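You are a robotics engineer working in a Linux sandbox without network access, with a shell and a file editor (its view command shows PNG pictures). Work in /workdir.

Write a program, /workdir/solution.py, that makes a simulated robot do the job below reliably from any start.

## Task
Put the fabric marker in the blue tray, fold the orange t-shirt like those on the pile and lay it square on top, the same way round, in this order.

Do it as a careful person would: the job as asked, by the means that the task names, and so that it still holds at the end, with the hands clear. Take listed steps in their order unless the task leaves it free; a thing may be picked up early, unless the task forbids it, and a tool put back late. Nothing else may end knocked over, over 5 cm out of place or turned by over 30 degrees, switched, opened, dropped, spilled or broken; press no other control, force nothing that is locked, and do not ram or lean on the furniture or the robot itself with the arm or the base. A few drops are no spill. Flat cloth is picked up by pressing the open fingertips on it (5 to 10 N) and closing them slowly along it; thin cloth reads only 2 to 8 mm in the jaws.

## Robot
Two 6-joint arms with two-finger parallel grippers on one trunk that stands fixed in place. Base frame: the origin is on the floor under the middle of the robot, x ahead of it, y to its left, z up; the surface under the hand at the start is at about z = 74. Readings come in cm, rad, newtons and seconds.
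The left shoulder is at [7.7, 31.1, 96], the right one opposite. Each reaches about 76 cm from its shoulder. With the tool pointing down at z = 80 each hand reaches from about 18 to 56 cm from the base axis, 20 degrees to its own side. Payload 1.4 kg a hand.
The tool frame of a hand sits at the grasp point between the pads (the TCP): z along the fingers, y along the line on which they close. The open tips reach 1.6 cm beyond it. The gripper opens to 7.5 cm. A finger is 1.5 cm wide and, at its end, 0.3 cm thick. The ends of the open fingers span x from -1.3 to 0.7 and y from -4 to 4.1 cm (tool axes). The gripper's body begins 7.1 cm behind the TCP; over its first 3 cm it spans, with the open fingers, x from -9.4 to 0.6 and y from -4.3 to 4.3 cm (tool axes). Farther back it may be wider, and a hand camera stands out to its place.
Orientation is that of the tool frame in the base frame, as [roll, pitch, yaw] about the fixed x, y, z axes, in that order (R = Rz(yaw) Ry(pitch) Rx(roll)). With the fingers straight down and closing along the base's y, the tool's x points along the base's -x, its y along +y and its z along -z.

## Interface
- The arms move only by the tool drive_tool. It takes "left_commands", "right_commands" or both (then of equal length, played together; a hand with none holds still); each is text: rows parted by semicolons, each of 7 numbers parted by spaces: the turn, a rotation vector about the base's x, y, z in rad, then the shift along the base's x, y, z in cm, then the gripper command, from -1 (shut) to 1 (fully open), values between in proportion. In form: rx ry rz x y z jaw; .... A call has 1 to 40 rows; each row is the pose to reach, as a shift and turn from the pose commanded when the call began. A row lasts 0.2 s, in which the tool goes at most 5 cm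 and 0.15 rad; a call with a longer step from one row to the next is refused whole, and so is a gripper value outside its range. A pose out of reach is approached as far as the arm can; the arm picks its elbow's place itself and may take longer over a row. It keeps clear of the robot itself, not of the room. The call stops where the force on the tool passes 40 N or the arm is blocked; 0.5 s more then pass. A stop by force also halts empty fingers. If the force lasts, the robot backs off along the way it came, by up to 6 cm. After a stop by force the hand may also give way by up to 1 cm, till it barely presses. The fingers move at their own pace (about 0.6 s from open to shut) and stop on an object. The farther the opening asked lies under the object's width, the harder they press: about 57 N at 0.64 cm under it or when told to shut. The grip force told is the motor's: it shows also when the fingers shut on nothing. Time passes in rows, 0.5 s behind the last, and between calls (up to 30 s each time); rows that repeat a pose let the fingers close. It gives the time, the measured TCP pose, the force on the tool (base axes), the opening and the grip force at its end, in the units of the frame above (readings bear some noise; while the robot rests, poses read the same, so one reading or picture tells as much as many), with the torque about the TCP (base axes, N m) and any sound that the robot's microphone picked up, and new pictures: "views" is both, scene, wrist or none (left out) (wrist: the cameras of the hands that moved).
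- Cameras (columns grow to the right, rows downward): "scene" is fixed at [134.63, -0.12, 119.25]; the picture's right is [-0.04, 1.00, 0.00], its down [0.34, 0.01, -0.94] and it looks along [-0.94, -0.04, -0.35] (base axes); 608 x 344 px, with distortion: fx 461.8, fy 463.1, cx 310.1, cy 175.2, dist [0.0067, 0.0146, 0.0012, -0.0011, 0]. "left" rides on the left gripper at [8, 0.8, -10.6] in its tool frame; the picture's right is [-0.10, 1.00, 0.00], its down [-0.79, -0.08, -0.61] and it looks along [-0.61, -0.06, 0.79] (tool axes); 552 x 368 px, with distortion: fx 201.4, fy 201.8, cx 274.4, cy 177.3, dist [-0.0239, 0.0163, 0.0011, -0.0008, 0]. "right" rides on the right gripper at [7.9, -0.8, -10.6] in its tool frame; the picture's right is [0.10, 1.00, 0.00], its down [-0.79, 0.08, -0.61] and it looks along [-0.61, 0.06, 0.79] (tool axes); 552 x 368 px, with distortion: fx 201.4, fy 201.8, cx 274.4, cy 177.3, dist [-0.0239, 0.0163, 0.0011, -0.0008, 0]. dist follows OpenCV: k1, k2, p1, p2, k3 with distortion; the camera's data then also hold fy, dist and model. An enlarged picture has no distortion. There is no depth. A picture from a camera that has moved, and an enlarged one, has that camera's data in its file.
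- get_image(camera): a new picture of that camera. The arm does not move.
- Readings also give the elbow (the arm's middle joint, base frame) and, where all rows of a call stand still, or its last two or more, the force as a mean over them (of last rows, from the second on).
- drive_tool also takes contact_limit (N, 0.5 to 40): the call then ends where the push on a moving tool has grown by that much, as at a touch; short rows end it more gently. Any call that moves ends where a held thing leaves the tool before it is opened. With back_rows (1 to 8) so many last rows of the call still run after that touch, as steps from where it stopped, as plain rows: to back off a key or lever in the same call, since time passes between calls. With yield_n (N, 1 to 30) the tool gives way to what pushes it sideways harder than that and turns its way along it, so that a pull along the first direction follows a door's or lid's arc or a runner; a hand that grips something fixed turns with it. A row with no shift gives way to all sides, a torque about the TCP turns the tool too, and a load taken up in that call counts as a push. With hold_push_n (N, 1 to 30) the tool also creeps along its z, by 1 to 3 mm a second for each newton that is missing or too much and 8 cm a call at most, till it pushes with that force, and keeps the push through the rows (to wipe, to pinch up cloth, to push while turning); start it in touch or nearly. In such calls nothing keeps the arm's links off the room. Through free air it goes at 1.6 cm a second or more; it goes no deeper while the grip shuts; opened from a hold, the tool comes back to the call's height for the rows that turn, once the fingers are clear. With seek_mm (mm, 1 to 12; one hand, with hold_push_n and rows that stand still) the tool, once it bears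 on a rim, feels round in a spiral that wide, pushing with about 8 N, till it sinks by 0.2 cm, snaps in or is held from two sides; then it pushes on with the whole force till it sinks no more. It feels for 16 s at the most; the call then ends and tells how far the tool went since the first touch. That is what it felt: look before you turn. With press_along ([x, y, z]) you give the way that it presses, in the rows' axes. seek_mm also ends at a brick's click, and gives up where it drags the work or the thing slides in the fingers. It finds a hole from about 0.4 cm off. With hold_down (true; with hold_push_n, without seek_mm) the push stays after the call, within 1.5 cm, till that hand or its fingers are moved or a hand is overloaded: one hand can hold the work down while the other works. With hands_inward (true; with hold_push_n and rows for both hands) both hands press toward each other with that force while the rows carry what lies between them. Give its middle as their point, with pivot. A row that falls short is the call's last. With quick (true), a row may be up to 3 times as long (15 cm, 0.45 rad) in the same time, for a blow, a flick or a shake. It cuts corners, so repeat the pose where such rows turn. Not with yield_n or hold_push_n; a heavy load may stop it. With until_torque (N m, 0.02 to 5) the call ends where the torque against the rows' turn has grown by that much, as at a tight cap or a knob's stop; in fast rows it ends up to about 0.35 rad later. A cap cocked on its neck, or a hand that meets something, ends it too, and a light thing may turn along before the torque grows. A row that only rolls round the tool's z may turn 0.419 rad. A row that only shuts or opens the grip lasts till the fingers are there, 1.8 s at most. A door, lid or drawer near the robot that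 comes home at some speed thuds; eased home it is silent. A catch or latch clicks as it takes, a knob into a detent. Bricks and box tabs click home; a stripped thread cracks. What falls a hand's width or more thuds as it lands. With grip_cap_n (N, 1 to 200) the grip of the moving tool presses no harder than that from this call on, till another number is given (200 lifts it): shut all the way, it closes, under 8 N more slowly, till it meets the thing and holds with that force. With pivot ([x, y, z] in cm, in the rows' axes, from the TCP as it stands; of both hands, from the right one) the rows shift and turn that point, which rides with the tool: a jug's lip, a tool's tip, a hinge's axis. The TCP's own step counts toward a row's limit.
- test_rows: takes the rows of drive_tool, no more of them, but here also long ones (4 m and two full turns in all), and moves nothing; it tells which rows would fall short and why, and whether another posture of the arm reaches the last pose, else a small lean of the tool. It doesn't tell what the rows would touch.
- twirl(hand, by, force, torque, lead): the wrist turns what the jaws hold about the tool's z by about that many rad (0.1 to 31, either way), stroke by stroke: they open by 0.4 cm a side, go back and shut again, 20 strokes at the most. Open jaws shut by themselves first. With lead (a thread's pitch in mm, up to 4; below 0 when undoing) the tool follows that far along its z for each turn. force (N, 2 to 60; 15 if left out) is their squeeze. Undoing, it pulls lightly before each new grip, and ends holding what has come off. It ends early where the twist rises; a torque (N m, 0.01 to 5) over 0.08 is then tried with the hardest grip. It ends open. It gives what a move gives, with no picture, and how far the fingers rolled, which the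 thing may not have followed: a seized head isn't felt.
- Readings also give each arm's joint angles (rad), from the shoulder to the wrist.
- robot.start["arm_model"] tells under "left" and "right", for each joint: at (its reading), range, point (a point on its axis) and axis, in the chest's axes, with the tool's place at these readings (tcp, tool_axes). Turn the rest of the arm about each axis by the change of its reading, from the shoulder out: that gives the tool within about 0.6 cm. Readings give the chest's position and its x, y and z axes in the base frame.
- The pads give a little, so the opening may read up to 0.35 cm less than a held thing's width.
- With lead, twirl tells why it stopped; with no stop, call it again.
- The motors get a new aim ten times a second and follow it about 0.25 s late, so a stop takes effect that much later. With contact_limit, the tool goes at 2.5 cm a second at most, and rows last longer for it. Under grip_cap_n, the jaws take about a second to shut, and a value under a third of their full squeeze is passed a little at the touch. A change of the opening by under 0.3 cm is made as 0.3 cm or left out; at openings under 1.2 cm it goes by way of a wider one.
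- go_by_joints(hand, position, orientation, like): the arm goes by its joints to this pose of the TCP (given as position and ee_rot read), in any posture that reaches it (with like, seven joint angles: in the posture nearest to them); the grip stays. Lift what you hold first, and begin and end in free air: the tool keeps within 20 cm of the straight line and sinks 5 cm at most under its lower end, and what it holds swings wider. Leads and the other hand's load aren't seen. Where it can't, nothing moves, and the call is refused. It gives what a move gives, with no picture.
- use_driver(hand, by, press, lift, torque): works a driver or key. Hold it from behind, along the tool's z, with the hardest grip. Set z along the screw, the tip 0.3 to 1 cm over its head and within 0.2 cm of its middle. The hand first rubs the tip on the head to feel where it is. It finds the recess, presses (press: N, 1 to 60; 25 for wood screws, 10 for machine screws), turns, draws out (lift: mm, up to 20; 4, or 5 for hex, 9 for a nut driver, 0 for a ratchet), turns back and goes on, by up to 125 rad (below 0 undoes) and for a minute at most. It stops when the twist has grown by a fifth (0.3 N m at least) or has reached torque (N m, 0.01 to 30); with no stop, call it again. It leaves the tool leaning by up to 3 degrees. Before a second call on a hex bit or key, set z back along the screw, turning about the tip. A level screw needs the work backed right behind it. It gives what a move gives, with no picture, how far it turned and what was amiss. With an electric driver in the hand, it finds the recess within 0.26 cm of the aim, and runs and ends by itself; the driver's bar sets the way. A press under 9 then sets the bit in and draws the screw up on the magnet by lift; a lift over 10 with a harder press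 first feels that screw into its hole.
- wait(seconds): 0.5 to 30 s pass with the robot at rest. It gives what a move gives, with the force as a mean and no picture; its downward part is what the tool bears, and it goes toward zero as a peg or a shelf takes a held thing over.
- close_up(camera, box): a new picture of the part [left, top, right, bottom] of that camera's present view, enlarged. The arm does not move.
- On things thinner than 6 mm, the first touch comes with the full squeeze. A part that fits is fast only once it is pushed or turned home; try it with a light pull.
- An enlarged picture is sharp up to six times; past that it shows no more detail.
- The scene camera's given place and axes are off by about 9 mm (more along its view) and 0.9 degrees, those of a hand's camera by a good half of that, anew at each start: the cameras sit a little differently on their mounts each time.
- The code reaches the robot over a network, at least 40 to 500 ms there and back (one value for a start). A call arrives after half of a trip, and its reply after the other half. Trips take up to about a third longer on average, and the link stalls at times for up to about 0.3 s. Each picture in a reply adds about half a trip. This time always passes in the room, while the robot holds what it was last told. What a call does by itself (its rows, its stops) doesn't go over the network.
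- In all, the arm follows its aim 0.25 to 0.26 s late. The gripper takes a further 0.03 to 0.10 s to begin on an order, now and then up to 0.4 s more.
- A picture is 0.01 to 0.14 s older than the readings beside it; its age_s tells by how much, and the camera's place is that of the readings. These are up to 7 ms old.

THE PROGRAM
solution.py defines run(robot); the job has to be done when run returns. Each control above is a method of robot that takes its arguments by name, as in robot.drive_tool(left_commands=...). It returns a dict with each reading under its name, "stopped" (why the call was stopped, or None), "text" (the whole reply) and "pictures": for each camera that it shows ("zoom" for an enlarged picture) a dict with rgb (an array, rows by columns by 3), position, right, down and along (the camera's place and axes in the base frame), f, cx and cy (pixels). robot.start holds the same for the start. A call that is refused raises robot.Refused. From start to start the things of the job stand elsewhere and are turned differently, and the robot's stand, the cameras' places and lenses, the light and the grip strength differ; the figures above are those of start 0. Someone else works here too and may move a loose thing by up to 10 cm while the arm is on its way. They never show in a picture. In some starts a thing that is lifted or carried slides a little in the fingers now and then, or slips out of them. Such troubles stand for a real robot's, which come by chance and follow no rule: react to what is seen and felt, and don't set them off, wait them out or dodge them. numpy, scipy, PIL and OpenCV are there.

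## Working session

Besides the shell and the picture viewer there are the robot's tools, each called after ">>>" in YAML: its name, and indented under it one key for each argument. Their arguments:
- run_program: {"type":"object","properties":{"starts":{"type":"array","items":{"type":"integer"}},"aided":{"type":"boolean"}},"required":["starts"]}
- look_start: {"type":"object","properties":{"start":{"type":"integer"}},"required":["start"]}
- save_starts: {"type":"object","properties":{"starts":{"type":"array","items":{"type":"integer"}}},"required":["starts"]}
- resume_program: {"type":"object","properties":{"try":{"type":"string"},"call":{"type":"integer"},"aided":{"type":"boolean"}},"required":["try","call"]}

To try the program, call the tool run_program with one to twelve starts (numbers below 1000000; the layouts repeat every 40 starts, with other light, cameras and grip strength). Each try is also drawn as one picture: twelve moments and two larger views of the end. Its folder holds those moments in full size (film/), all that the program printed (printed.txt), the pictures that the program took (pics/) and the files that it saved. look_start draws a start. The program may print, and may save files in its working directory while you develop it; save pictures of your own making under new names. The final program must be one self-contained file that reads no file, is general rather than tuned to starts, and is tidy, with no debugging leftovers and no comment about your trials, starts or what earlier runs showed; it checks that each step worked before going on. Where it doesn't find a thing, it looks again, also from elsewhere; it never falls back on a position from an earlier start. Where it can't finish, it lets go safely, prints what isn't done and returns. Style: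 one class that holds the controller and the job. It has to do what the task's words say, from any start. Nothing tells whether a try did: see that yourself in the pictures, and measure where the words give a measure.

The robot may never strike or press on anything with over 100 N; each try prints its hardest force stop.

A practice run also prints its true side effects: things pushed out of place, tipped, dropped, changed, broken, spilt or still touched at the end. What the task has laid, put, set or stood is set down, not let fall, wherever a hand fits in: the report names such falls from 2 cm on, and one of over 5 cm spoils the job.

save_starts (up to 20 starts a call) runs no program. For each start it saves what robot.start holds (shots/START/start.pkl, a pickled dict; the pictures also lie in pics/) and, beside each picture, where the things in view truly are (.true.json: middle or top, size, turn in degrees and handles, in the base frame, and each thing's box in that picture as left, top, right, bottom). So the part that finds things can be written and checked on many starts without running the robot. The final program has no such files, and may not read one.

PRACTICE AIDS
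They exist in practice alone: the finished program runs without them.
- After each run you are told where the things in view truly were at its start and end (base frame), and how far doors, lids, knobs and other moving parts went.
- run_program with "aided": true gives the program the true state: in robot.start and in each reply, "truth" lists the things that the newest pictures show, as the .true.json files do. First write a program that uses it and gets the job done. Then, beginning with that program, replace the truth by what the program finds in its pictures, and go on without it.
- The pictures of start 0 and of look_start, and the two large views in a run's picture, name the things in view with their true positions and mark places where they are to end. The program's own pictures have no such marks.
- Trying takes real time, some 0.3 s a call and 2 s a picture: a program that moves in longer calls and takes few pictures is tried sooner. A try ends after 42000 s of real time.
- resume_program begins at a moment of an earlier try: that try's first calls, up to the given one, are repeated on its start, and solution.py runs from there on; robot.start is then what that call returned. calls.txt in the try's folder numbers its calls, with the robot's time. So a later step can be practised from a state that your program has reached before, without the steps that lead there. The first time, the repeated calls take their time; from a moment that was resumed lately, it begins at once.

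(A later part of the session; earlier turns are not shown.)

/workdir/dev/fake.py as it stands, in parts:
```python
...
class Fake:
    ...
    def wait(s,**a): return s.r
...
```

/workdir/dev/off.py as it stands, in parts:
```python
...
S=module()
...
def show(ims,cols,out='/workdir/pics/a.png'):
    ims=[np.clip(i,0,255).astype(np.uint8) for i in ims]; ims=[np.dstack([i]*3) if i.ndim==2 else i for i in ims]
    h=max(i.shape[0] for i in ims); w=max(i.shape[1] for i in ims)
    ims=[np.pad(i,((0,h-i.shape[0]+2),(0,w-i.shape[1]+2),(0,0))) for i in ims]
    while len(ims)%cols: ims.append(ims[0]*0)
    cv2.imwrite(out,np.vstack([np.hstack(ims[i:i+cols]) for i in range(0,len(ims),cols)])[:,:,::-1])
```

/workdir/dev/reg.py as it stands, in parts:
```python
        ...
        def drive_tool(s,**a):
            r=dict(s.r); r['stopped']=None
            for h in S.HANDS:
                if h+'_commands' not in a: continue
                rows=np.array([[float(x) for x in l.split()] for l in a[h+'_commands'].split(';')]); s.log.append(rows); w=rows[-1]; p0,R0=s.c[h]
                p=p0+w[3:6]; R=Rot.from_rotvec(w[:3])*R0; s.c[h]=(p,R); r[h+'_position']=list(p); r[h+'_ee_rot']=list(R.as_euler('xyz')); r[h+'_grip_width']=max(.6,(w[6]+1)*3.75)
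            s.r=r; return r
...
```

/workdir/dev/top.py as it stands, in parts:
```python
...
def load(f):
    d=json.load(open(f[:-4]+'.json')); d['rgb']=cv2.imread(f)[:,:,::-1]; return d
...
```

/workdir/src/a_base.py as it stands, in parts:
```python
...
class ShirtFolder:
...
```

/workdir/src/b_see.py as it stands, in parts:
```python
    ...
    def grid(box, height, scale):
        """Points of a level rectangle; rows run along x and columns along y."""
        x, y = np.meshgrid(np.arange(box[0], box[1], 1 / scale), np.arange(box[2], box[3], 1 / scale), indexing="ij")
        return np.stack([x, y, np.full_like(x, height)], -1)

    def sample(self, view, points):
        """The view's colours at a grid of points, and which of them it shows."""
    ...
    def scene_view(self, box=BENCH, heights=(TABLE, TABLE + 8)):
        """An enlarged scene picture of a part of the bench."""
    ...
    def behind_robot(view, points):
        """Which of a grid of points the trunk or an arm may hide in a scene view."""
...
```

```bash
cd /workdir/runs; ls | cut -c1-3 | uniq -c | tr '\n' ' '; echo; for r in $(ls | cut -c1-3 | uniq); do d=$(ls -d ${r}_* | head -1); echo -n "$r: "; grep -n -o -E 'thickness.*|"right": 0\.[0-9]+\}\)|0\.[0-9]+ < self.opening\(hand\) < 1.5' $d/solution.py 2>/dev/null | cut -c1-110 | tail -2 | tr '\n' '|'; echo; done
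```

```text
      1 004       1 005       2 006       4 007       1 008       4 009       3 010       1 011       8 012       5 013      12 014      12 015      12 016       1 017       2 018      12 019      12 020      12 021      12 022      12 026      12 027      12 029       1 032       1 033       1 034      12 035       8 037      12 039       3 040       2 041       2 042       2 043       2 044      12 046      12 047      12 049      12 050       3 051       2 052      12 053 
004: 
005: 
006: 
007: 
008: 
009: 
010: 
011: 
012: 
013: 
014: 19:thickness of a garment lying flat|
015: 21:thickness of a garment lying flat|924:thickness."""|
016: 21:thickness of a garment lying flat|947:thickness."""|
017: 21:thickness of a garment lying flat|947:thickness."""|
018: 21:thickness of a garment lying flat|947:thickness."""|
019: 22:thickness of a garment lying flat|977:thickness."""|
020: 1058:thickness tries once more; an empty one twice."""|1064:thickness, 0.08, 0.08):|
021: 1058:thickness has missed a layer and tries once more; an empty one twice."""|1073:thickness[hand]) < self.opening(hand) < 1.5]|
022: 1059:thickness has missed a layer and tries again."""|1074:thickness[hand] if attempt < 2 else 0.08) < self.opening(hand) < 1.5]|
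026: 1127:thickness has missed a layer and tries again."""|1142:thickness[hand] if attempt < 2 else 0.08) < self.opening(hand) < 1.5]|
027: 1159:thickness[hand] if attempt < 2 else 0.08) < self.opening(hand) < 1.5]|1207:"right": 0.27})|
029: 1159:thickness[hand] if attempt < 2 else 0.08) < self.opening(hand) < 1.5]|1207:"right": 0.27})|
032: 1159:thickness[hand] if attempt < 2 else 0.08) < self.opening(hand) < 1.5]|1207:"right": 0.27})|
033: 1159:thickness[hand] if attempt < 2 else 0.08) < self.opening(hand) < 1.5]|1207:"right": 0.27})|
034: 1159:thickness[hand] if attempt < 2 else 0.08) < self.opening(hand) < 1.5]|1207:"right": 0.27})|
035: 1159:thickness[hand] if attempt < 2 else 0.08) < self.opening(hand) < 1.5]|1207:"right": 0.27})|
037: 1159:thickness[hand] if attempt < 2 else 0.08) < self.opening(hand) < 1.5]|1207:"right": 0.27})|
039: 1160:thickness[hand] if attempt < 2 else 0.08) < self.opening(hand) < 1.5]|1208:"right": 0.27})|
040: 1159:thickness[hand] if attempt < 2 else 0.08) < self.opening(hand) < 1.5]|1207:"right": 0.27})|
041: 1159:thickness[hand] if attempt < 2 else 0.08) < self.opening(hand) < 1.5]|1207:"right": 0.27})|
042: 1159:thickness[hand] if attempt < 2 else 0.08) < self.opening(hand) < 1.5]|1207:"right": 0.27})|
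043: 1159:thickness[hand] if attempt < 2 else 0.08) < self.opening(hand) < 1.5]|1207:"right": 0.27})|
044: 1171:thickness[hand] if attempt < 2 else 0.08) < self.opening(hand) < 1.5]|1219:"right": 0.27})|
046: 1173:thickness[hand] if attempt < 2 else 0.08) < self.opening(hand) < 1.5]|1221:"right": 0.27})|
047: 1172:thickness[hand] if attempt < 2 else 0.08) < self.opening(hand) < 1.5]|1220:"right": 0.27})|
049: 1174:thickness[hand] if attempt < 2 else 0.08) < self.opening(hand) < 1.5]|1222:"right": 0.27})|
050: 1175:thickness[hand] if attempt < 2 else 0.08) < self.opening(hand) < 1.5]|1223:"right": 0.27})|
051: 1174:thickness[hand] if attempt < 2 else 0.08) < self.opening(hand) < 1.5]|1222:"right": 0.27})|
052: 1176:thickness[hand] if attempt < 2 else 0.08) < self.opening(hand) < 1.5]|1224:"right": 0.27})|
053: 1175:thickness[hand] if attempt < 2 else 0.08) < self.opening(hand) < 1.5]|1223:"right": 0.27})|
```

```bash
cd /workdir/runs; for r in 015 016 019 020 021 022 026; do d=$(ls -d ${r}_* | head -1); echo "== $r"; grep -n 'self.pinch(' $d/solution.py | cut -c1-170; done; ls 019_start* -d; ls $(ls -d 019_start* | head -1); for r in 016 019 020 021; do for d in ${r}_*; do echo "$d $(grep -h -E '^(pinch|press)' $d/out.txt $d/printed.txt 2>/dev/null | grep -o -E '\| r [^|]* w0\.[0-9]+' | grep -o 'w0.*' | head -6 | tr '\n' ' ') $(grep -h edges $d/out.txt $d/printed.txt 2>/dev/null| cut -c10-130)"; done; done
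```

```text
== 015
970:        self.pinch(grips, P["w1"], P["f1"], 0.08)
1035:        self.pinch(grips, P["w2"], P["f2"], 0.08)
== 016
995:        self.pinch(grips, P["w1"], P["f1"], 0.08)
1060:        self.pinch(grips, P["w2"], P["f2"], P["least"])
== 019
1028:        self.pinch(grips, P["w1"], P["f1"], 0.08)
1094:        self.pinch(grips, P["w2"], P["f2"], P["least"])
== 020
1115:        self.pinch(grips, P["w1"], P["f1"], 0.08)
1186:        self.pinch(grips, P["w2"], P["f2"], P["least"])
== 021
1115:        self.pinch(grips, {"left": P["w1"], "right": P["wh"]}, P["f1"], {"left": 0.08, "right": P["lh"]})
1186:        self.pinch(grips, dict.fromkeys(HANDS, P["w2"]), P["f2"], dict.fromkeys(HANDS, P["least"]))
== 022
1116:        self.pinch(grips, {"left": P["w1"], "right": P["wh"]}, P["f1"], {"left": 0.08, "right": P["lh"]})
1190:        self.pinch(grips, dict.fromkeys(HANDS, P["w2"]), P["f2"], dict.fromkeys(HANDS, P["least"]))
== 026
1184:        self.pinch(grips, {"left": P["w1"], "right": P["wh"]}, P["f1"], {"left": 0.08, "right": P["lh"]})
1258:        self.pinch(grips, dict.fromkeys(HANDS, P["w2"]), P["f2"], dict.fromkeys(HANDS, P["least"]))
019_start0
019_start12
019_start13
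019_start14
019_start15
019_start16
019_start17
019_start18
019_start19
019_start20
019_start7
019_start8
calls.txt
film.png
out.txt
printed.txt
solution.py
state.pkl
016_start0  
016_start1 w0.28 w0.28 w0.56 w0.56   [(2, -8.8, 9.9), (10, -9.0, 8.2), (21, -9.0, 9.1), (30, -8.7, 9.0), (38, -8.1, 8.4)]
016_start10  
016_start11 w0.50  
016_start2  
016_start3  
016_start4 w0.22 w0.22 w0.51 w0.48   [(2, -8.1, 9.6), (10, -8.5, 7.8), (21, -8.8, 8.9), (30, -8.6, 8.8), (38, -8.8, 8.9)]
016_start5 w0.50 w0.29 w0.49 w0.49   [(2, -8.8, 10.9), (10, -9.3, 9.1), (21, -9.3, 9.6), (30, -9.1, 9.3), (38, -8.7, 9.2)]
016_start6  
016_start7  
016_start8  
016_start9 w0.49 w0.45 w0.80 w0.77   [(2, -9.2, 9.9), (10, -9.0, 8.7), (21, -8.9, 9.2), (30, -8.8, 8.7), (38, -8.8, 8.7)]
019_start0 w0.23 w0.23 w0.43 w0.40   [(2, -10.3, 10.0), (10, -8.5, 9.0), (21, -9.0, 9.1), (30, -9.2, 9.1), (38, -8.5, 9.0)]
019_start12  
019_start13 w0.28 w0.24 w0.84 w0.80   [(2, -9.4, 10.2), (10, -9.3, 9.0), (21, -9.1, 8.4), (30, -8.9, 9.0), (38, -8.5, 9.4)]
019_start14  
019_start15 w0.28 w0.28 w0.62 w0.62   [(2, -9.5, 9.7), (10, -9.0, 9.3), (21, -9.4, 9.5), (30, -9.7, 9.3), (38, -9.2, 9.4)]
019_start16  
019_start17 w0.21 w0.21 w0.64 w0.64   [(2, -9.0, 10.2), (10, -9.0, 8.9), (21, -9.2, 9.1), (30, -9.0, 9.1), (38, -8.1, 7.0)]
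019_start18 w0.21 w0.21 w0.30 w0.30 w0.41 w0.41   [(2, -6.2, 8.8), (10, -6.9, 8.6), (21, -9.8, 9.1), (30, -9.5, 9.8), (38, -8.9, 10.4)]
019_start19 w0.21 w0.21 w0.36 w0.36 w0.59 w0.57   [(2, -7.6, 8.7), (10, -8.5, 8.7), (21, -9.1, 9.0), (30, -9.2, 9.1), (38, -8.1, 8.7)]
019_start20 w0.21 w0.21 w0.60 w0.54   [(2, -9.0, 9.6), (10, -8.6, 9.0), (21, -9.6, 9.3), (30, -9.2, 9.3), (38, -8.4, 9.3)]
019_start7 w0.25 w0.24 w0.87 w0.64 w0.64   [(2, -8.8, 11.4), (10, -9.4, 9.2), (21, -9.4, 9.4), (30, -9.1, 9.1), (38, -8.6, 9.1)]
019_start8 w0.22 w0.22 w0.53 w0.50   [(2, -9.2, 9.8), (10, -8.7, 8.6), (21, -9.1, 9.0), (30, -8.8, 9.1), (38, -7.9, 8.8)]
020_start21 w0.36 w0.36 w0.88 w0.81   [(2, -8.1, 9.8), (10, -8.5, 8.6), (21, -9.0, 9.0), (30, -8.9, 9.0), (38, -8.4, 9.1)]
020_start22 w0.27 w0.27 w0.87 w0.51   [(2, -8.6, 10.1), (10, -8.6, 8.7), (21, -9.5, 9.3), (30, -9.1, 9.1), (38, -7.9, 9.1)]
020_start23 w0.20 w0.18 w0.30 w0.28 w0.66 w0.60   [(2, -7.7, 8.7), (10, -8.3, 8.9), (21, -8.8, 8.8), (30, -8.9, 9.2), (38, -8.3, 8.5)]
020_start26 w0.33 w0.30 w0.85 w0.47   [(2, -9.2, 9.5), (10, -8.4, 8.2), (21, -9.1, 9.0), (30, -8.5, 8.8), (38, -8.3, 8.7)]
020_start27 w0.30 w0.30 w0.60 w0.60   [(2, -8.4, 9.9), (10, -8.8, 8.8), (21, -9.0, 8.9), (30, -8.6, 8.8), (38, -8.0, 8.5)]
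020_start28 w0.34 w0.30 w0.61 w0.57   [(2, -8.2, 8.8), (10, -8.5, 8.4), (21, -8.9, 8.6), (30, -8.6, 8.4), (38, -8.3, 8.9)]
020_start29 w0.32 w0.32 w0.63 w0.61   [(2, -8.3, 9.1), (10, -8.4, 8.1), (21, -9.2, 8.9), (30, -9.1, 9.1), (38, -8.4, 8.8)]
020_start30 w0.31 w0.29 w0.47 w0.40   [(2, -9.3, 9.2), (10, -8.3, 9.1), (21, -9.4, 9.1), (30, -9.0, 8.8), (38, -8.5, 9.0)]
020_start31 w0.31 w0.22 w0.53 w0.53   [(2, -7.8, 8.7), (10, -8.0, 8.7), (21, -9.5, 8.9), (30, -8.8, 9.0), (38, -7.9, 8.9)]
020_start32 w0.27 w0.27 w0.43 w0.43   [(2, -8.2, 10.2), (10, -8.6, 9.2), (21, -9.5, 9.1), (30, -9.2, 9.1), (38, -8.3, 9.0)]
020_start33 w0.30 w0.30 w0.57 w0.54   [(2, -9.1, 10.3), (10, -9.1, 8.8), (21, -9.2, 9.1), (30, -8.7, 9.0), (38, -8.4, 8.7)]
020_start36 w0.27 w0.25 w0.57 w0.57 w0.57   [(2, -6.3, 9.4), (10, -8.6, 8.5), (21, -9.6, 9.2), (30, -9.1, 9.1), (38, -8.3, 8.7)]
021_start0 w0.43 w0.40 w0.59 w0.56   [(2, -9.2, 10.6), (10, -9.0, 8.9), (21, -9.5, 9.2), (30, -9.0, 8.9), (38, -8.3, 8.8)]
021_start1 w0.24 w0.24 w0.49 w0.45 w0.59 w0.59   [(2, -8.9, 10.0), (10, -8.8, 8.8), (21, -8.8, 8.9), (30, -8.5, 8.9), (38, -8.0, 8.7)]
021_start2 w0.32 w0.32 w0.50 w0.50   [(2, -9.7, 11.3), (10, -9.6, 9.7), (21, -9.8, 9.5), (30, -9.1, 9.0), (38, -8.1, 8.5)]
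021_start3 w0.36 w0.36 w0.78 w0.75   [(2, -8.0, 10.3), (10, -8.7, 8.6), (21, -9.1, 9.1), (30, -9.2, 9.2), (38, -8.7, 9.0)]
021_start34 w0.29 w0.29 w0.85 w0.81   [(2, -10.7, 11.0), (10, -9.9, 9.2), (21, -9.4, 9.5), (30, -9.2, 8.9), (38, -8.9, 8.4)]
021_start35 w0.38 w0.35 w0.57 w0.54   [(2, -9.4, 9.9), (10, -8.9, 8.3), (21, -8.8, 8.9), (30, -8.8, 8.7), (38, -8.5, 8.7)]
021_start37 w0.36 w0.34 w0.79 w0.74   [(2, -8.5, 9.6), (10, -8.6, 8.2), (21, -8.9, 8.7), (30, -8.7, 8.7), (38, -8.4, 8.0)]
021_start4 w0.26 w0.26 w0.33 w0.33 w0.53 w0.53   [(2, -9.4, 11.6), (10, -10.0, 9.3), (21, -9.0, 9.6), (30, -8.8, 9.2), (38, -8.3, 8.7)]
021_start5 w0.39 w0.36 w0.70 w0.69   [(2, -8.8, 10.0), (10, -9.0, 8.7), (21, -9.4, 9.3), (30, -9.0, 9.0), (38, -8.8, 9.1)]
021_start6 w0.37 w0.37 w0.78 w0.75   [(2, -10.1, 10.6), (10, -9.6, 9.1), (21, -8.7, 9.3), (30, -8.7, 9.1), (38, -8.3, 8.5)]
021_start7 w0.39 w0.39 w0.60 w0.51   [(2, -9.2, 10.9), (10, -9.1, 9.3), (21, -8.8, 8.9), (30, -8.4, 9.0), (38, -8.1, 8.9)]
021_start8 w0.29 w0.29 w0.72 w0.70   [(2, -9.2, 10.1), (10, -8.4, 8.6), (21, -9.0, 8.9), (30, -8.7, 8.8), (38, -8.1, 8.5)]
```

```bash
cd /workdir/dev; export OMP_NUM_THREADS=1 OPENBLAS_NUM_THREADS=1; python3 strips.py 053; cp ../pics/a.png ../pics/strips053.png
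```

```text
053_start160 w17.3 R[-7.6 -7.7 -8.1 -8.5 -8.6 -8.6 -8.1 -7.9] L[9.6 8.6 8.1 8.1 8.6 8.5 8.5 7.5]
053_start162 w17.4 R[-8.5 -8.4 -8.2 -8.5 -8.8 -8.6 -8.3 -8.5] L[8.7 8.5 8.1 8.7 8.7 8.7 8.3 7.2]
053_start163 w17.5 R[-7.8 -7.9 -8.3 -8.6 -8.7 -8.6 -8.1 -5.8] L[8.7 8.4 8.5 8.6 8.6 8.5 8.8 8. ]
053_start164 w17.7 R[-7.6 -7.7 -8.6 -9.  -8.8 -8.6 -8.1 -7.6] L[10.3  9.2  8.6  8.1  8.7  8.8  8.5  8.2]
053_start165 w17.9 R[-8.5 -8.6 -8.7 -8.8 -8.8 -8.7 -8.6 -7.9] L[9.5 9.  8.4 8.2 8.8 8.8 8.4 7.8]
053_start166 w16.9 R[-7.6 -7.7 -8.1 -8.5 -8.6 -8.1 -7.9 -7.5] L[8.7 8.6 8.  8.1 8.2 8.2 8.3 7.2]
053_start167 w17.4 R[-8.3 -8.5 -8.7 -8.9 -8.5 -8.4 -7.9 -7.4] L[10.1  9.4  8.8  7.8  7.5  8.4  8.2  8. ]
053_start169 w19.0 R[-6.7 -7.7 -9.2 -9.7 -9.5 -9.  -8.4 -7.2] L[10.8 10.1  9.   8.8  9.4  9.2  9.   8. ]
053_start175 w16.6 R[-8.5 -8.2 -8.1 -8.1 -8.1 -8.2 -7.9 -7.9] L[8.6 8.6 8.2 8.  8.  7.9 8.3 7.9]
053_start176 w17.8 R[-8.4 -8.6 -8.7 -8.8 -8.9 -8.5 -8.2 -8.2] L[9.6 8.9 8.3 8.2 8.8 8.8 8.2 7.9]
053_start177 w16.8 R[-7.8 -7.9 -7.9 -8.2 -8.5 -8.3 -8.  -7.3] L[8.8 8.3 7.7 7.7 8.3 8.2 8.3 7.7]
053_start191 w17.3 R[-7.7 -7.8 -8.2 -8.4 -8.6 -8.4 -8.3 -8.5] L[8.9 8.3 7.7 7.7 8.4 8.6 8.5 7.6]
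```

View /workdir/pics/strips053.png

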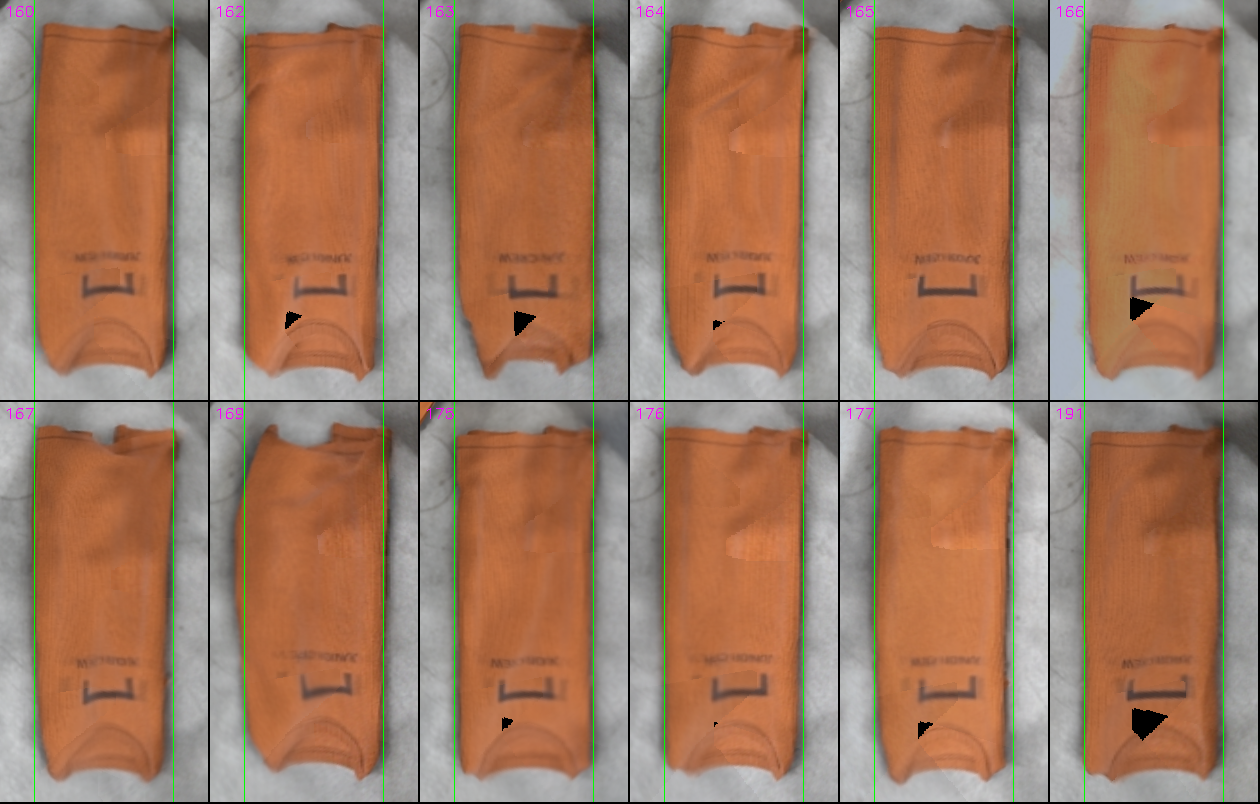

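```bash
cd /workdir; cat src/*.py > /tmp/full.py; awk 'length>120' /tmp/full.py; cat > solution.py <<'E'
def run(robot):
    r = robot.drive_tool(right_commands="0 0 0 0 0 1 1")
    print(sorted(k for k in r if k not in ("text", "pictures")))
    r = robot.wait(seconds=0.5)
    print(sorted(k for k in r if k not in ("text", "pictures")))
E
```

```text
(no output)
```

>>> run_program:
  starts: [163]
  aided: true

```text
start 163: the program ran to its end; ended at 3 s after 2 calls; force stops 0; side effects: none; picture: runs/055_start163/film.png
truly, at the start (base frame, cm): fabric marker middle [37.6, 32.4, 74.8], turned 11.0 degrees; blue tray top [60.4, -40.7, 74.4], turned -66.0 degrees; orange t-shirt middle [42.8, 1.0, 74.2], its own corners (two of the hem, then the upper outer ends) [[18.5, 16.0, 74.2], [20.9, -17.2, 74.2], [56.0, -23.3, 74.3], [52.5, 27.0, 74.3]], the middle of its top edge [63.1, 2.5, 74.2], 100% lying open; folded orange t-shirt middle [30.8, -32.2, 79.2], turned -92.0 degrees; folded orange t-shirt middle [30.7, -32.3, 77.1], turned -91.0 degrees; folded orange t-shirt middle [31.2, -33.1, 75.0], turned -93.0 degrees
truly, at the end (base frame, cm): fabric marker middle [37.6, 32.4, 74.8], turned 11.0 degrees; blue tray top [60.4, -40.7, 74.4], turned -66.0 degrees; orange t-shirt middle [42.8, 1.0, 74.2], its own corners (two of the hem, then the upper outer ends) [[18.5, 16.0, 74.2], [20.9, -17.2, 74.2], [56.0, -23.3, 74.3], [52.5, 27.0, 74.3]], the middle of its top edge [63.1, 2.5, 74.2], 100% lying open; folded orange t-shirt middle [30.8, -32.2, 79.2], turned -92.0 degrees; folded orange t-shirt middle [30.7, -32.3, 77.1], turned -91.0 degrees; folded orange t-shirt middle [31.2, -33.1, 75.0], turned -93.0 degrees
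['chest axes', 'chest position', 'left_ee_rot', 'left_elbow', 'left_force', 'left_grasp_force', 'left_grip_width', 'left_joint angles', 'left_position', 'left_torque', "right joints allow a turn about the tool's z of", 'right_ee_rot', 'right_elbow', 'right_force', 'right_grasp_force', 'right_grip_width', 'right_joint angles', 'right_position', 'right_torque', 'stopped', 't', 'truth']
['chest axes', 'chest position', 'left_ee_rot', 'left_elbow', 'left_force', 'left_grasp_force', 'left_grip_width', 'left_joint angles', 'left_mean force', 'left_position', 'left_torque', 'right_ee_rot', 'right_elbow', 'right_force', 'right_grasp_force', 'right_grip_width', 'right_joint angles', 'right_mean force', 'right_position', 'right_torque', 'stopped', 't', 'truth']
```

```bash
cd /workdir; cat src/*.py > solution.py; cp solution.py dev/final_056.py; export OMP_NUM_THREADS=1 OPENBLAS_NUM_THREADS=1; python3 - <<'E'
import pickle,types,numpy as np,time,cv2,sys
sys.path.insert(0,'/workdir/dev')
import solution as S
from off import show
ims=[]
for k in (163,220,1059,1011,160,11):
    st=pickle.load(open(f'shots/{k}/start.pkl','rb'))
    R=types.SimpleNamespace(start=st,close_up=lambda **k:{'pictures':{'zoom':st['pictures']['scene']}})
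    j=S.ShirtFolder(R); v=j.scene_view(); pts=j.grid(S.BENCH,79,4); t=time.time(); h=j.behind_robot(v,pts); print(k,time.time()-t,h.mean())
    c,sh=j.sample(v,pts); c=c*sh[...,None]; e=cv2.morphologyEx(h.astype(np.uint8),cv2.MORPH_GRADIENT,np.ones((2,2)))>0; c[e]=(0,255,0); ims.append(c)
show(ims,3)
E
```

```text
163 0.06963348388671875 0.4875196540880503
220 0.06113290786743164 0.4656643081761006
1059 0.06068611145019531 0.14392688679245283
1011 0.06247425079345703 0.012706367924528303
160 0.06215190887451172 0.006633254716981132
11 0.062744140625 0.1362814465408805
```

View /workdir/pics/a.png

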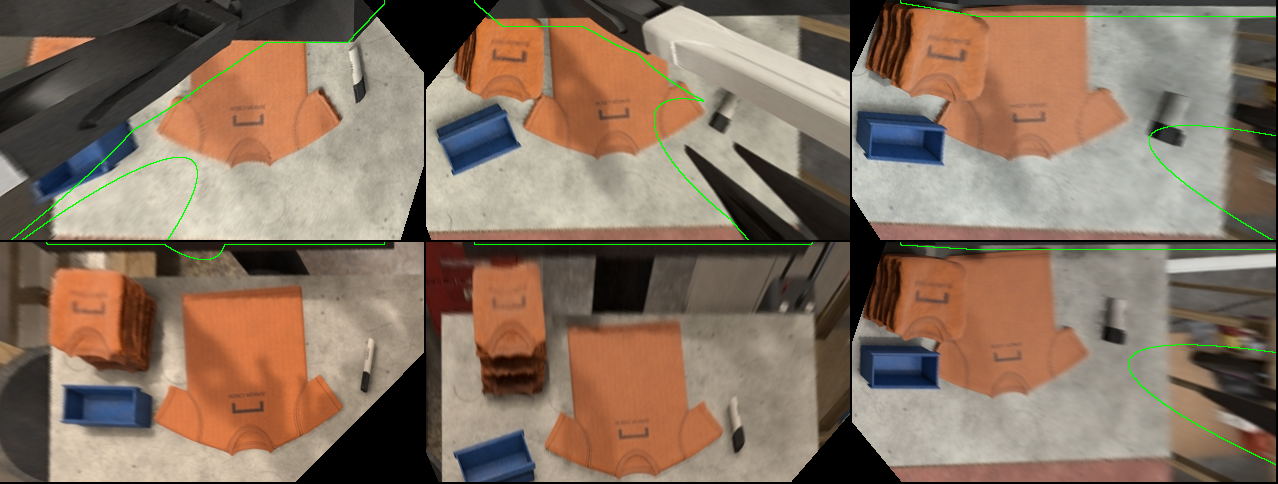

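>>> run_program:
  starts: [248,250,251,252,253,254,258,259,260,261,262,263]

```text
start 248: the program ran to its end; ended at 242 s after 102 calls; force stops 0; side effects: none; picture: runs/056_start248/film.png
truly, at the start (base frame, cm): fabric marker middle [53.9, 35.7, 74.8], turned -42.0 degrees; blue tray top [55.3, -37.1, 74.4], turned -104.0 degrees; orange t-shirt middle [42.8, 1.0, 74.2], its own corners (two of the hem, then the upper outer ends) [[18.5, 16.0, 74.2], [20.9, -17.2, 74.2], [56.0, -23.3, 74.3], [52.5, 27.0, 74.3]], the middle of its top edge [63.1, 2.5, 74.2], 100% lying open; folded orange t-shirt middle [30.1, -33.3, 79.2], turned -87.0 degrees; folded orange t-shirt middle [30.2, -33.0, 77.1], turned -86.0 degrees; folded orange t-shirt middle [30.9, -33.8, 75.0], turned -89.0 degrees; blue tray middle [55.3, -37.1, 75.5], turned -104.0 degrees
truly, at the end (base frame, cm): fabric marker middle [56.1, -37.0, 75.2], turned 76.0 degrees; blue tray top [55.3, -37.1, 74.4], turned -104.0 degrees; orange t-shirt middle [29.2, -32.7, 81.7], its own corners (two of the hem, then the upper outer ends) [[38.7, -24.0, 80.8], [37.3, -36.3, 80.8], [34.6, -33.4, 81.0], [35.2, -37.3, 82.7]], the middle of its top edge [40.5, -31.6, 80.4], 28% lying open; folded orange t-shirt middle [30.1, -33.3, 79.2], turned -87.0 degrees; folded orange t-shirt middle [30.2, -33.0, 77.1], turned -86.0 degrees; folded orange t-shirt middle [30.9, -33.8, 75.0], turned -89.0 degrees; blue tray middle [55.3, -37.1, 75.5], turned -104.0 degrees
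Done: the marker is in the tray and the t-shirt lies folded on the pile.

start 250: the program ran to its end; ended at 242 s after 89 calls; force stops 0; side effects: none; picture: runs/056_start250/film.png
truly, at the start (base frame, cm): fabric marker middle [48.8, 39.6, 74.8], turned 10.0 degrees; blue tray top [57.0, -36.5, 74.4], turned -124.0 degrees; orange t-shirt middle [42.8, 1.0, 74.2], its own corners (two of the hem, then the upper outer ends) [[18.5, 16.0, 74.2], [20.9, -17.2, 74.2], [56.0, -23.3, 74.3], [52.5, 27.0, 74.3]], the middle of its top edge [63.1, 2.5, 74.2], 100% lying open; folded orange t-shirt middle [30.6, -34.4, 79.2], turned -95.0 degrees; folded orange t-shirt middle [30.5, -34.7, 77.1], turned -94.0 degrees; folded orange t-shirt middle [31.0, -35.5, 75.0], turned -97.0 degrees; blue tray middle [57.0, -36.5, 75.5], turned -124.0 degrees
truly, at the end (base frame, cm): fabric marker middle [56.1, -36.5, 75.2], turned 56.0 degrees; blue tray top [57.0, -36.5, 74.4], turned -124.0 degrees; orange t-shirt middle [30.3, -34.3, 81.8], its own corners (two of the hem, then the upper outer ends) [[38.8, -32.2, 80.4], [39.7, -41.4, 81.6], [34.9, -34.2, 81.4], [33.8, -40.6, 82.2]], the middle of its top edge [41.6, -35.4, 80.6], 27% lying open; folded orange t-shirt middle [30.6, -34.4, 79.2], turned -95.0 degrees; folded orange t-shirt middle [30.5, -34.7, 77.1], turned -94.0 degrees; folded orange t-shirt middle [31.0, -35.5, 75.0], turned -97.0 degrees; blue tray middle [57.0, -36.5, 75.5], turned -124.0 degrees
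Done: the marker is in the tray and the t-shirt lies folded on the pile.

start 251: the program ran to its end; ended at 234 s after 86 calls; force stops 0; side effects: none; picture: runs/056_start251/film.png
truly, at the start (base frame, cm): fabric marker middle [40.9, 34.7, 74.8], turned -9.0 degrees; blue tray top [52.5, -34.7, 74.4], turned -92.0 degrees; orange t-shirt middle [42.8, 1.0, 74.2], its own corners (two of the hem, then the upper outer ends) [[18.5, 16.0, 74.2], [20.9, -17.2, 74.2], [56.0, -23.3, 74.3], [52.5, 27.0, 74.3]], the middle of its top edge [63.1, 2.5, 74.2], 100% lying open; folded orange t-shirt middle [31.5, -32.6, 79.2], turned -95.0 degrees; folded orange t-shirt middle [31.4, -33.0, 77.1], turned -94.0 degrees; folded orange t-shirt middle [31.9, -33.8, 75.0], turned -97.0 degrees
truly, at the end (base frame, cm): fabric marker middle [52.6, -35.3, 75.2], turned -90.0 degrees; blue tray top [52.5, -34.7, 74.4], turned -92.0 degrees; orange t-shirt middle [30.8, -32.7, 81.7], its own corners (two of the hem, then the upper outer ends) [[40.2, -29.8, 80.4], [39.3, -35.2, 80.7], [35.7, -27.7, 82.0], [35.1, -39.8, 82.4]], the middle of its top edge [42.1, -34.5, 80.4], 26% lying open; folded orange t-shirt middle [31.5, -32.6, 79.2], turned -95.0 degrees; folded orange t-shirt middle [31.4, -33.0, 77.1], turned -94.0 degrees; folded orange t-shirt middle [31.9, -33.8, 75.0], turned -97.0 degrees; blue tray middle [52.5, -34.7, 75.5], turned -92.0 degrees
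Done: the marker is in the tray and the t-shirt lies folded on the pile.

start 252: the program ran to its end; ended at 220 s after 85 calls; force stops 0; side effects: none; picture: runs/056_start252/film.png
truly, at the start (base frame, cm): fabric marker middle [46.7, 37.9, 74.8], turned -47.0 degrees; blue tray top [57.6, -35.8, 74.4], turned -73.0 degrees; orange t-shirt middle [42.8, 1.0, 74.2], its own corners (two of the hem, then the upper outer ends) [[18.5, 16.0, 74.2], [20.9, -17.2, 74.2], [56.0, -23.3, 74.3], [52.5, 27.0, 74.3]], the middle of its top edge [63.1, 2.5, 74.2], 100% lying open; folded orange t-shirt middle [30.1, -30.0, 79.2], turned -90.0 degrees; folded orange t-shirt middle [30.2, -29.9, 77.1], turned -89.0 degrees; folded orange t-shirt middle [30.5, -30.6, 75.0], turned -91.0 degrees; blue tray middle [57.6, -35.8, 75.5], turned -73.0 degrees
truly, at the end (base frame, cm): fabric marker middle [56.5, -36.4, 75.2], turned -73.0 degrees; orange t-shirt middle [29.3, -29.5, 81.7], its own corners (two of the hem, then the upper outer ends) [[38.5, -23.2, 80.9], [37.7, -32.0, 81.1], [35.1, -28.6, 81.0], [34.2, -34.1, 82.3]], the middle of its top edge [40.7, -29.2, 80.4], 27% lying open; folded orange t-shirt middle [30.0, -30.0, 79.2], turned -90.0 degrees; folded orange t-shirt middle [30.2, -29.9, 77.1], turned -89.0 degrees; folded orange t-shirt middle [30.5, -30.6, 75.0], turned -91.0 degrees; blue tray middle [57.6, -35.8, 75.5], turned -73.0 degrees
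Done: the marker is in the tray and the t-shirt lies folded on the pile.

start 253: the program ran to its end; ended at 250 s after 95 calls; force stops 0; side effects: none; picture: runs/056_start253/film.png
truly, at the start (base frame, cm): fabric marker middle [50.3, 35.1, 74.8], turned -2.0 degrees; blue tray top [66.0, -30.6, 74.4], turned -95.0 degrees; orange t-shirt middle [42.8, 1.0, 74.2], its own corners (two of the hem, then the upper outer ends) [[18.5, 16.0, 74.2], [20.9, -17.2, 74.2], [56.0, -23.3, 74.3], [52.5, 27.0, 74.3]], the middle of its top edge [63.1, 2.5, 74.2], 100% lying open; folded orange t-shirt middle [29.9, -31.5, 79.2], turned -89.0 degrees; folded orange t-shirt middle [30.0, -31.4, 77.1], turned -88.0 degrees; folded orange t-shirt middle [30.4, -32.1, 75.0], turned -91.0 degrees
truly, at the end (base frame, cm): fabric marker middle [65.4, -31.0, 75.2], turned 82.0 degrees; blue tray top [66.2, -30.5, 74.4], turned -95.0 degrees; orange t-shirt middle [29.0, -30.8, 81.6], its own corners (two of the hem, then the upper outer ends) [[38.1, -25.6, 80.7], [36.6, -35.2, 80.9], [33.5, -30.4, 81.1], [33.4, -34.2, 82.3]], the middle of its top edge [40.8, -30.5, 80.4], 27% lying open; folded orange t-shirt middle [29.8, -31.5, 79.2], turned -89.0 degrees; folded orange t-shirt middle [30.0, -31.4, 77.1], turned -88.0 degrees; folded orange t-shirt middle [30.4, -32.1, 75.0], turned -91.0 degrees
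Done: the marker is in the tray and the t-shirt lies folded on the pile.

start 254: the program ran to its end; ended at 208 s after 85 calls; force stops 0; side effects: none; picture: runs/056_start254/film.png
truly, at the start (base frame, cm): fabric marker middle [44.3, 34.3, 74.8], turned -45.0 degrees; blue tray top [58.8, -36.7, 74.4], turned -67.0 degrees; orange t-shirt middle [42.8, 1.0, 74.2], its own corners (two of the hem, then the upper outer ends) [[18.5, 16.0, 74.2], [20.9, -17.2, 74.2], [56.0, -23.3, 74.3], [52.5, 27.0, 74.3]], the middle of its top edge [63.1, 2.5, 74.2], 100% lying open; folded orange t-shirt middle [31.6, -37.1, 79.2], turned -87.0 degrees; folded orange t-shirt middle [31.7, -36.8, 77.1], turned -86.0 degrees; folded orange t-shirt middle [32.3, -37.5, 75.0], turned -88.0 degrees; blue tray middle [58.8, -36.7, 75.5], turned -67.0 degrees
truly, at the end (base frame, cm): fabric marker middle [58.1, -36.4, 75.2], turned -67.0 degrees; blue tray top [59.0, -36.6, 74.4], turned -67.0 degrees; orange t-shirt middle [31.1, -37.4, 81.7], its own corners (two of the hem, then the upper outer ends) [[39.7, -33.0, 81.2], [40.2, -41.1, 80.9], [36.2, -36.9, 81.1], [35.1, -42.3, 81.8]], the middle of its top edge [42.2, -36.0, 80.4], 26% lying open; folded orange t-shirt middle [31.5, -37.1, 79.2], turned -87.0 degrees; folded orange t-shirt middle [31.6, -36.8, 77.1], turned -86.0 degrees; folded orange t-shirt middle [32.3, -37.5, 75.0], turned -88.0 degrees; blue tray middle [59.0, -36.6, 75.5], turned -67.0 degrees
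Done: the marker is in the tray and the t-shirt lies folded on the pile.

start 258: the program ran to its end; ended at 213 s after 86 calls; force stops 0; side effects: none; picture: runs/056_start258/film.png
truly, at the start (base frame, cm): fabric marker middle [39.5, 29.2, 74.8], turned -51.0 degrees; blue tray top [56.6, -39.5, 74.4], turned -100.0 degrees; orange t-shirt middle [42.8, 1.0, 74.2], its own corners (two of the hem, then the upper outer ends) [[18.5, 16.0, 74.2], [20.9, -17.2, 74.2], [56.0, -23.3, 74.3], [52.5, 27.0, 74.3]], the middle of its top edge [63.1, 2.5, 74.2], 100% lying open; folded orange t-shirt middle [31.7, -35.9, 79.2], turned -85.0 degrees; folded orange t-shirt middle [31.7, -35.4, 77.1], turned -83.0 degrees; folded orange t-shirt middle [32.4, -36.1, 75.0], turned -86.0 degrees; blue tray middle [56.6, -39.5, 75.5], turned -100.0 degrees
truly, at the end (base frame, cm): fabric marker middle [55.9, -39.9, 75.2], turned -100.0 degrees; orange t-shirt middle [31.2, -35.6, 81.8], its own corners (two of the hem, then the upper outer ends) [[40.6, -31.9, 81.1], [40.9, -38.5, 81.1], [34.4, -31.2, 81.3], [35.5, -40.2, 82.6]], the middle of its top edge [42.5, -35.4, 80.6], 26% lying open; folded orange t-shirt middle [31.7, -35.9, 79.2], turned -85.0 degrees; folded orange t-shirt middle [31.7, -35.4, 77.1], turned -83.0 degrees; folded orange t-shirt middle [32.4, -36.1, 75.0], turned -86.0 degrees; blue tray middle [56.7, -39.6, 75.5], turned -100.0 degrees
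Done: the marker is in the tray and the t-shirt lies folded on the pile.

start 259: the program ran to its end; ended at 248 s after 86 calls; force stops 0; side effects: none; picture: runs/056_start259/film.png
truly, at the start (base frame, cm): fabric marker middle [50.3, 37.1, 74.8], turned -15.0 degrees; blue tray top [56.4, -36.2, 74.4], turned -93.0 degrees; orange t-shirt middle [42.8, 1.0, 74.2], its own corners (two of the hem, then the upper outer ends) [[18.5, 16.0, 74.2], [20.9, -17.2, 74.2], [56.0, -23.3, 74.3], [52.5, 27.0, 74.3]], the middle of its top edge [63.1, 2.5, 74.2], 100% lying open; folded orange t-shirt middle [31.1, -32.8, 79.2], turned -97.0 degrees; folded orange t-shirt middle [30.9, -33.3, 77.1], turned -96.0 degrees; folded orange t-shirt middle [31.4, -34.1, 75.0], turned -99.0 degrees; blue tray middle [56.4, -36.2, 75.5], turned -93.0 degrees
truly, at the end (base frame, cm): fabric marker middle [56.2, -36.3, 75.2], turned -94.0 degrees; blue tray top [56.8, -36.3, 74.4], turned -93.0 degrees; orange t-shirt middle [30.4, -32.6, 81.8], its own corners (two of the hem, then the upper outer ends) [[39.4, -31.8, 81.1], [36.9, -37.5, 81.0], [35.3, -36.4, 81.7], [34.2, -38.1, 82.7]], the middle of its top edge [41.8, -32.3, 80.4], 27% lying open; folded orange t-shirt middle [31.1, -32.8, 79.2], turned -97.0 degrees; folded orange t-shirt middle [30.9, -33.3, 77.1], turned -96.0 degrees; folded orange t-shirt middle [31.4, -34.1, 75.0], turned -99.0 degrees; blue tray middle [56.8, -36.3, 75.5], turned -93.0 degrees
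Done: the marker is in the tray and the t-shirt lies folded on the pile.

start 260: the program ran to its end; ended at 240 s after 89 calls; force stops 0; side effects: none; picture: runs/056_start260/film.png
truly, at the start (base frame, cm): fabric marker middle [50.1, 33.1, 74.8], turned -30.0 degrees; blue tray top [56.2, -38.3, 74.4], turned -68.0 degrees; orange t-shirt middle [42.8, 1.0, 74.2], its own corners (two of the hem, then the upper outer ends) [[18.5, 16.0, 74.2], [20.9, -17.2, 74.2], [56.0, -23.3, 74.3], [52.5, 27.0, 74.3]], the middle of its top edge [63.1, 2.5, 74.2], 100% lying open; folded orange t-shirt middle [31.2, -33.3, 79.2], turned -95.0 degrees; folded orange t-shirt middle [31.1, -33.6, 77.1], turned -94.0 degrees; folded orange t-shirt middle [31.6, -34.4, 75.0], turned -96.0 degrees; blue tray middle [56.2, -38.3, 75.5], turned -68.0 degrees
truly, at the end (base frame, cm): fabric marker middle [55.2, -38.7, 75.2], turned -67.0 degrees; blue tray top [56.2, -38.3, 74.4], turned -68.0 degrees; orange t-shirt middle [30.5, -33.1, 81.8], its own corners (two of the hem, then the upper outer ends) [[40.1, -31.3, 81.3], [39.5, -37.9, 81.2], [35.9, -34.0, 81.5], [34.4, -38.6, 82.3]], the middle of its top edge [41.7, -33.4, 80.4], 26% lying open; folded orange t-shirt middle [31.2, -33.3, 79.2], turned -95.0 degrees; folded orange t-shirt middle [31.1, -33.6, 77.1], turned -94.0 degrees; folded orange t-shirt middle [31.6, -34.4, 75.0], turned -96.0 degrees; blue tray middle [56.2, -38.3, 75.5], turned -68.0 degrees
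Done: the marker is in the tray and the t-shirt lies folded on the pile.

start 261: the program ran to its end; ended at 223 s after 89 calls; force stops 0; side effects: none; picture: runs/056_start261/film.png
truly, at the start (base frame, cm): fabric marker middle [37.6, 26.2, 74.8], turned 4.0 degrees; blue tray top [55.3, -41.2, 74.4], turned -105.0 degrees; orange t-shirt middle [42.8, 1.0, 74.2], its own corners (two of the hem, then the upper outer ends) [[18.5, 16.0, 74.2], [20.9, -17.2, 74.2], [56.0, -23.3, 74.3], [52.5, 27.0, 74.3]], the middle of its top edge [63.1, 2.5, 74.2], 100% lying open; folded orange t-shirt middle [30.5, -34.2, 79.2], turned -92.0 degrees; folded orange t-shirt middle [30.3, -34.3, 77.1], turned -91.0 degrees; folded orange t-shirt middle [30.9, -35.1, 75.0], turned -94.0 degrees; blue tray middle [55.3, -41.2, 75.5], turned -105.0 degrees
truly, at the end (base frame, cm): fabric marker middle [54.6, -41.1, 75.2], turned 75.0 degrees; blue tray top [55.6, -41.2, 74.4], turned -105.0 degrees; orange t-shirt middle [30.0, -33.9, 81.8], its own corners (two of the hem, then the upper outer ends) [[40.3, -28.1, 81.2], [39.6, -40.1, 81.3], [35.9, -36.6, 81.4], [33.9, -38.9, 82.3]], the middle of its top edge [41.1, -34.3, 80.4], 27% lying open; folded orange t-shirt middle [30.4, -34.2, 79.2], turned -92.0 degrees; folded orange t-shirt middle [30.3, -34.3, 77.1], turned -91.0 degrees; folded orange t-shirt middle [30.9, -35.1, 75.0], turned -94.0 degrees; blue tray middle [55.6, -41.2, 75.5], turned -105.0 degrees
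Done: the marker is in the tray and the t-shirt lies folded on the pile.

start 262: the program ran to its end; ended at 229 s after 89 calls; force stops 0; side effects: none; picture: runs/056_start262/film.png
truly, at the start (base frame, cm): fabric marker middle [55.3, 36.5, 74.8], turned 2.0 degrees; blue tray top [53.8, -39.1, 74.4], turned -84.0 degrees; orange t-shirt middle [42.8, 1.0, 74.2], its own corners (two of the hem, then the upper outer ends) [[18.5, 16.0, 74.2], [20.9, -17.2, 74.2], [56.0, -23.3, 74.3], [52.5, 27.0, 74.3]], the middle of its top edge [63.1, 2.5, 74.2], 100% lying open; folded orange t-shirt middle [30.8, -30.4, 79.2], turned -87.0 degrees; folded orange t-shirt middle [30.9, -30.2, 77.1], turned -86.0 degrees; folded orange t-shirt middle [31.5, -30.9, 75.0], turned -89.0 degrees; blue tray middle [53.8, -39.1, 75.5], turned -84.0 degrees
truly, at the end (base frame, cm): fabric marker middle [52.6, -38.9, 75.2], turned -84.0 degrees; blue tray top [54.2, -39.0, 74.4], turned -84.0 degrees; orange t-shirt middle [30.5, -29.9, 81.3], its own corners (two of the hem, then the upper outer ends) [[39.4, -20.0, 79.2], [40.4, -32.3, 80.8], [36.9, -26.4, 81.1], [35.7, -36.6, 82.0]], the middle of its top edge [41.9, -29.6, 80.4], 29% lying open; folded orange t-shirt middle [30.8, -30.4, 79.2], turned -87.0 degrees; folded orange t-shirt middle [30.9, -30.2, 77.1], turned -86.0 degrees; folded orange t-shirt middle [31.5, -30.9, 75.0], turned -89.0 degrees; blue tray middle [54.2, -39.0, 75.5], turned -84.0 degrees
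Done: the marker is in the tray and the t-shirt lies folded on the pile.

start 263: the program ran to its end; ended at 206 s after 86 calls; force stops 0; side effects: none; picture: runs/056_start263/film.png
truly, at the start (base frame, cm): fabric marker middle [56.4, 33.1, 74.8], turned 3.0 degrees; blue tray top [54.0, -35.9, 74.4], turned -96.0 degrees; orange t-shirt middle [42.8, 1.0, 74.2], its own corners (two of the hem, then the upper outer ends) [[18.5, 16.0, 74.2], [20.9, -17.2, 74.2], [56.0, -23.3, 74.3], [52.5, 27.0, 74.3]], the middle of its top edge [63.1, 2.5, 74.2], 100% lying open; folded orange t-shirt middle [31.6, -35.3, 79.2], turned -97.0 degrees; folded orange t-shirt middle [31.4, -35.8, 77.1], turned -96.0 degrees; folded orange t-shirt middle [31.9, -36.6, 75.0], turned -99.0 degrees; blue tray middle [54.0, -35.9, 75.5], turned -96.0 degrees
truly, at the end (base frame, cm): fabric marker middle [53.4, -35.9, 75.2], turned -96.0 degrees; blue tray top [54.1, -35.9, 74.4], turned -96.0 degrees; orange t-shirt middle [31.0, -34.5, 81.7], its own corners (two of the hem, then the upper outer ends) [[39.9, -32.2, 81.3], [40.3, -39.7, 80.8], [35.7, -34.3, 81.2], [35.5, -39.3, 81.9]], the middle of its top edge [41.7, -35.8, 80.5], 26% lying open; folded orange t-shirt middle [31.6, -35.3, 79.2], turned -97.0 degrees; folded orange t-shirt middle [31.4, -35.8, 77.1], turned -96.0 degrees; folded orange t-shirt middle [31.9, -36.6, 75.0], turned -99.0 degrees; blue tray middle [54.1, -35.9, 75.5], turned -96.0 degrees
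Done: the marker is in the tray and the t-shirt lies folded on the pile.
```

>>> save_starts:
  starts: [248,250,251,252,253,254,258,259,260,261,262,263]

```text
shots/248: start.pkl, pics/000_scene.true.json, pics/000_right.true.json, pics/000_left.true.json
shots/250: start.pkl, pics/000_scene.true.json, pics/000_right.true.json, pics/000_left.true.json
shots/251: start.pkl, pics/000_scene.true.json, pics/000_right.true.json, pics/000_left.true.json
shots/252: start.pkl, pics/000_scene.true.json, pics/000_right.true.json, pics/000_left.true.json
shots/253: start.pkl, pics/000_scene.true.json, pics/000_right.true.json, pics/000_left.true.json
shots/254: start.pkl, pics/000_scene.true.json, pics/000_right.true.json, pics/000_left.true.json
shots/258: start.pkl, pics/000_scene.true.json, pics/000_right.true.json, pics/000_left.true.json
shots/259: start.pkl, pics/000_scene.true.json, pics/000_right.true.json, pics/000_left.true.json
shots/260: start.pkl, pics/000_scene.true.json, pics/000_right.true.json, pics/000_left.true.json
shots/261: start.pkl, pics/000_scene.true.json, pics/000_right.true.json, pics/000_left.true.json
shots/262: start.pkl, pics/000_scene.true.json, pics/000_right.true.json, pics/000_left.true.json
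shots/263: start.pkl, pics/000_scene.true.json, pics/000_right.true.json, pics/000_left.true.json
```

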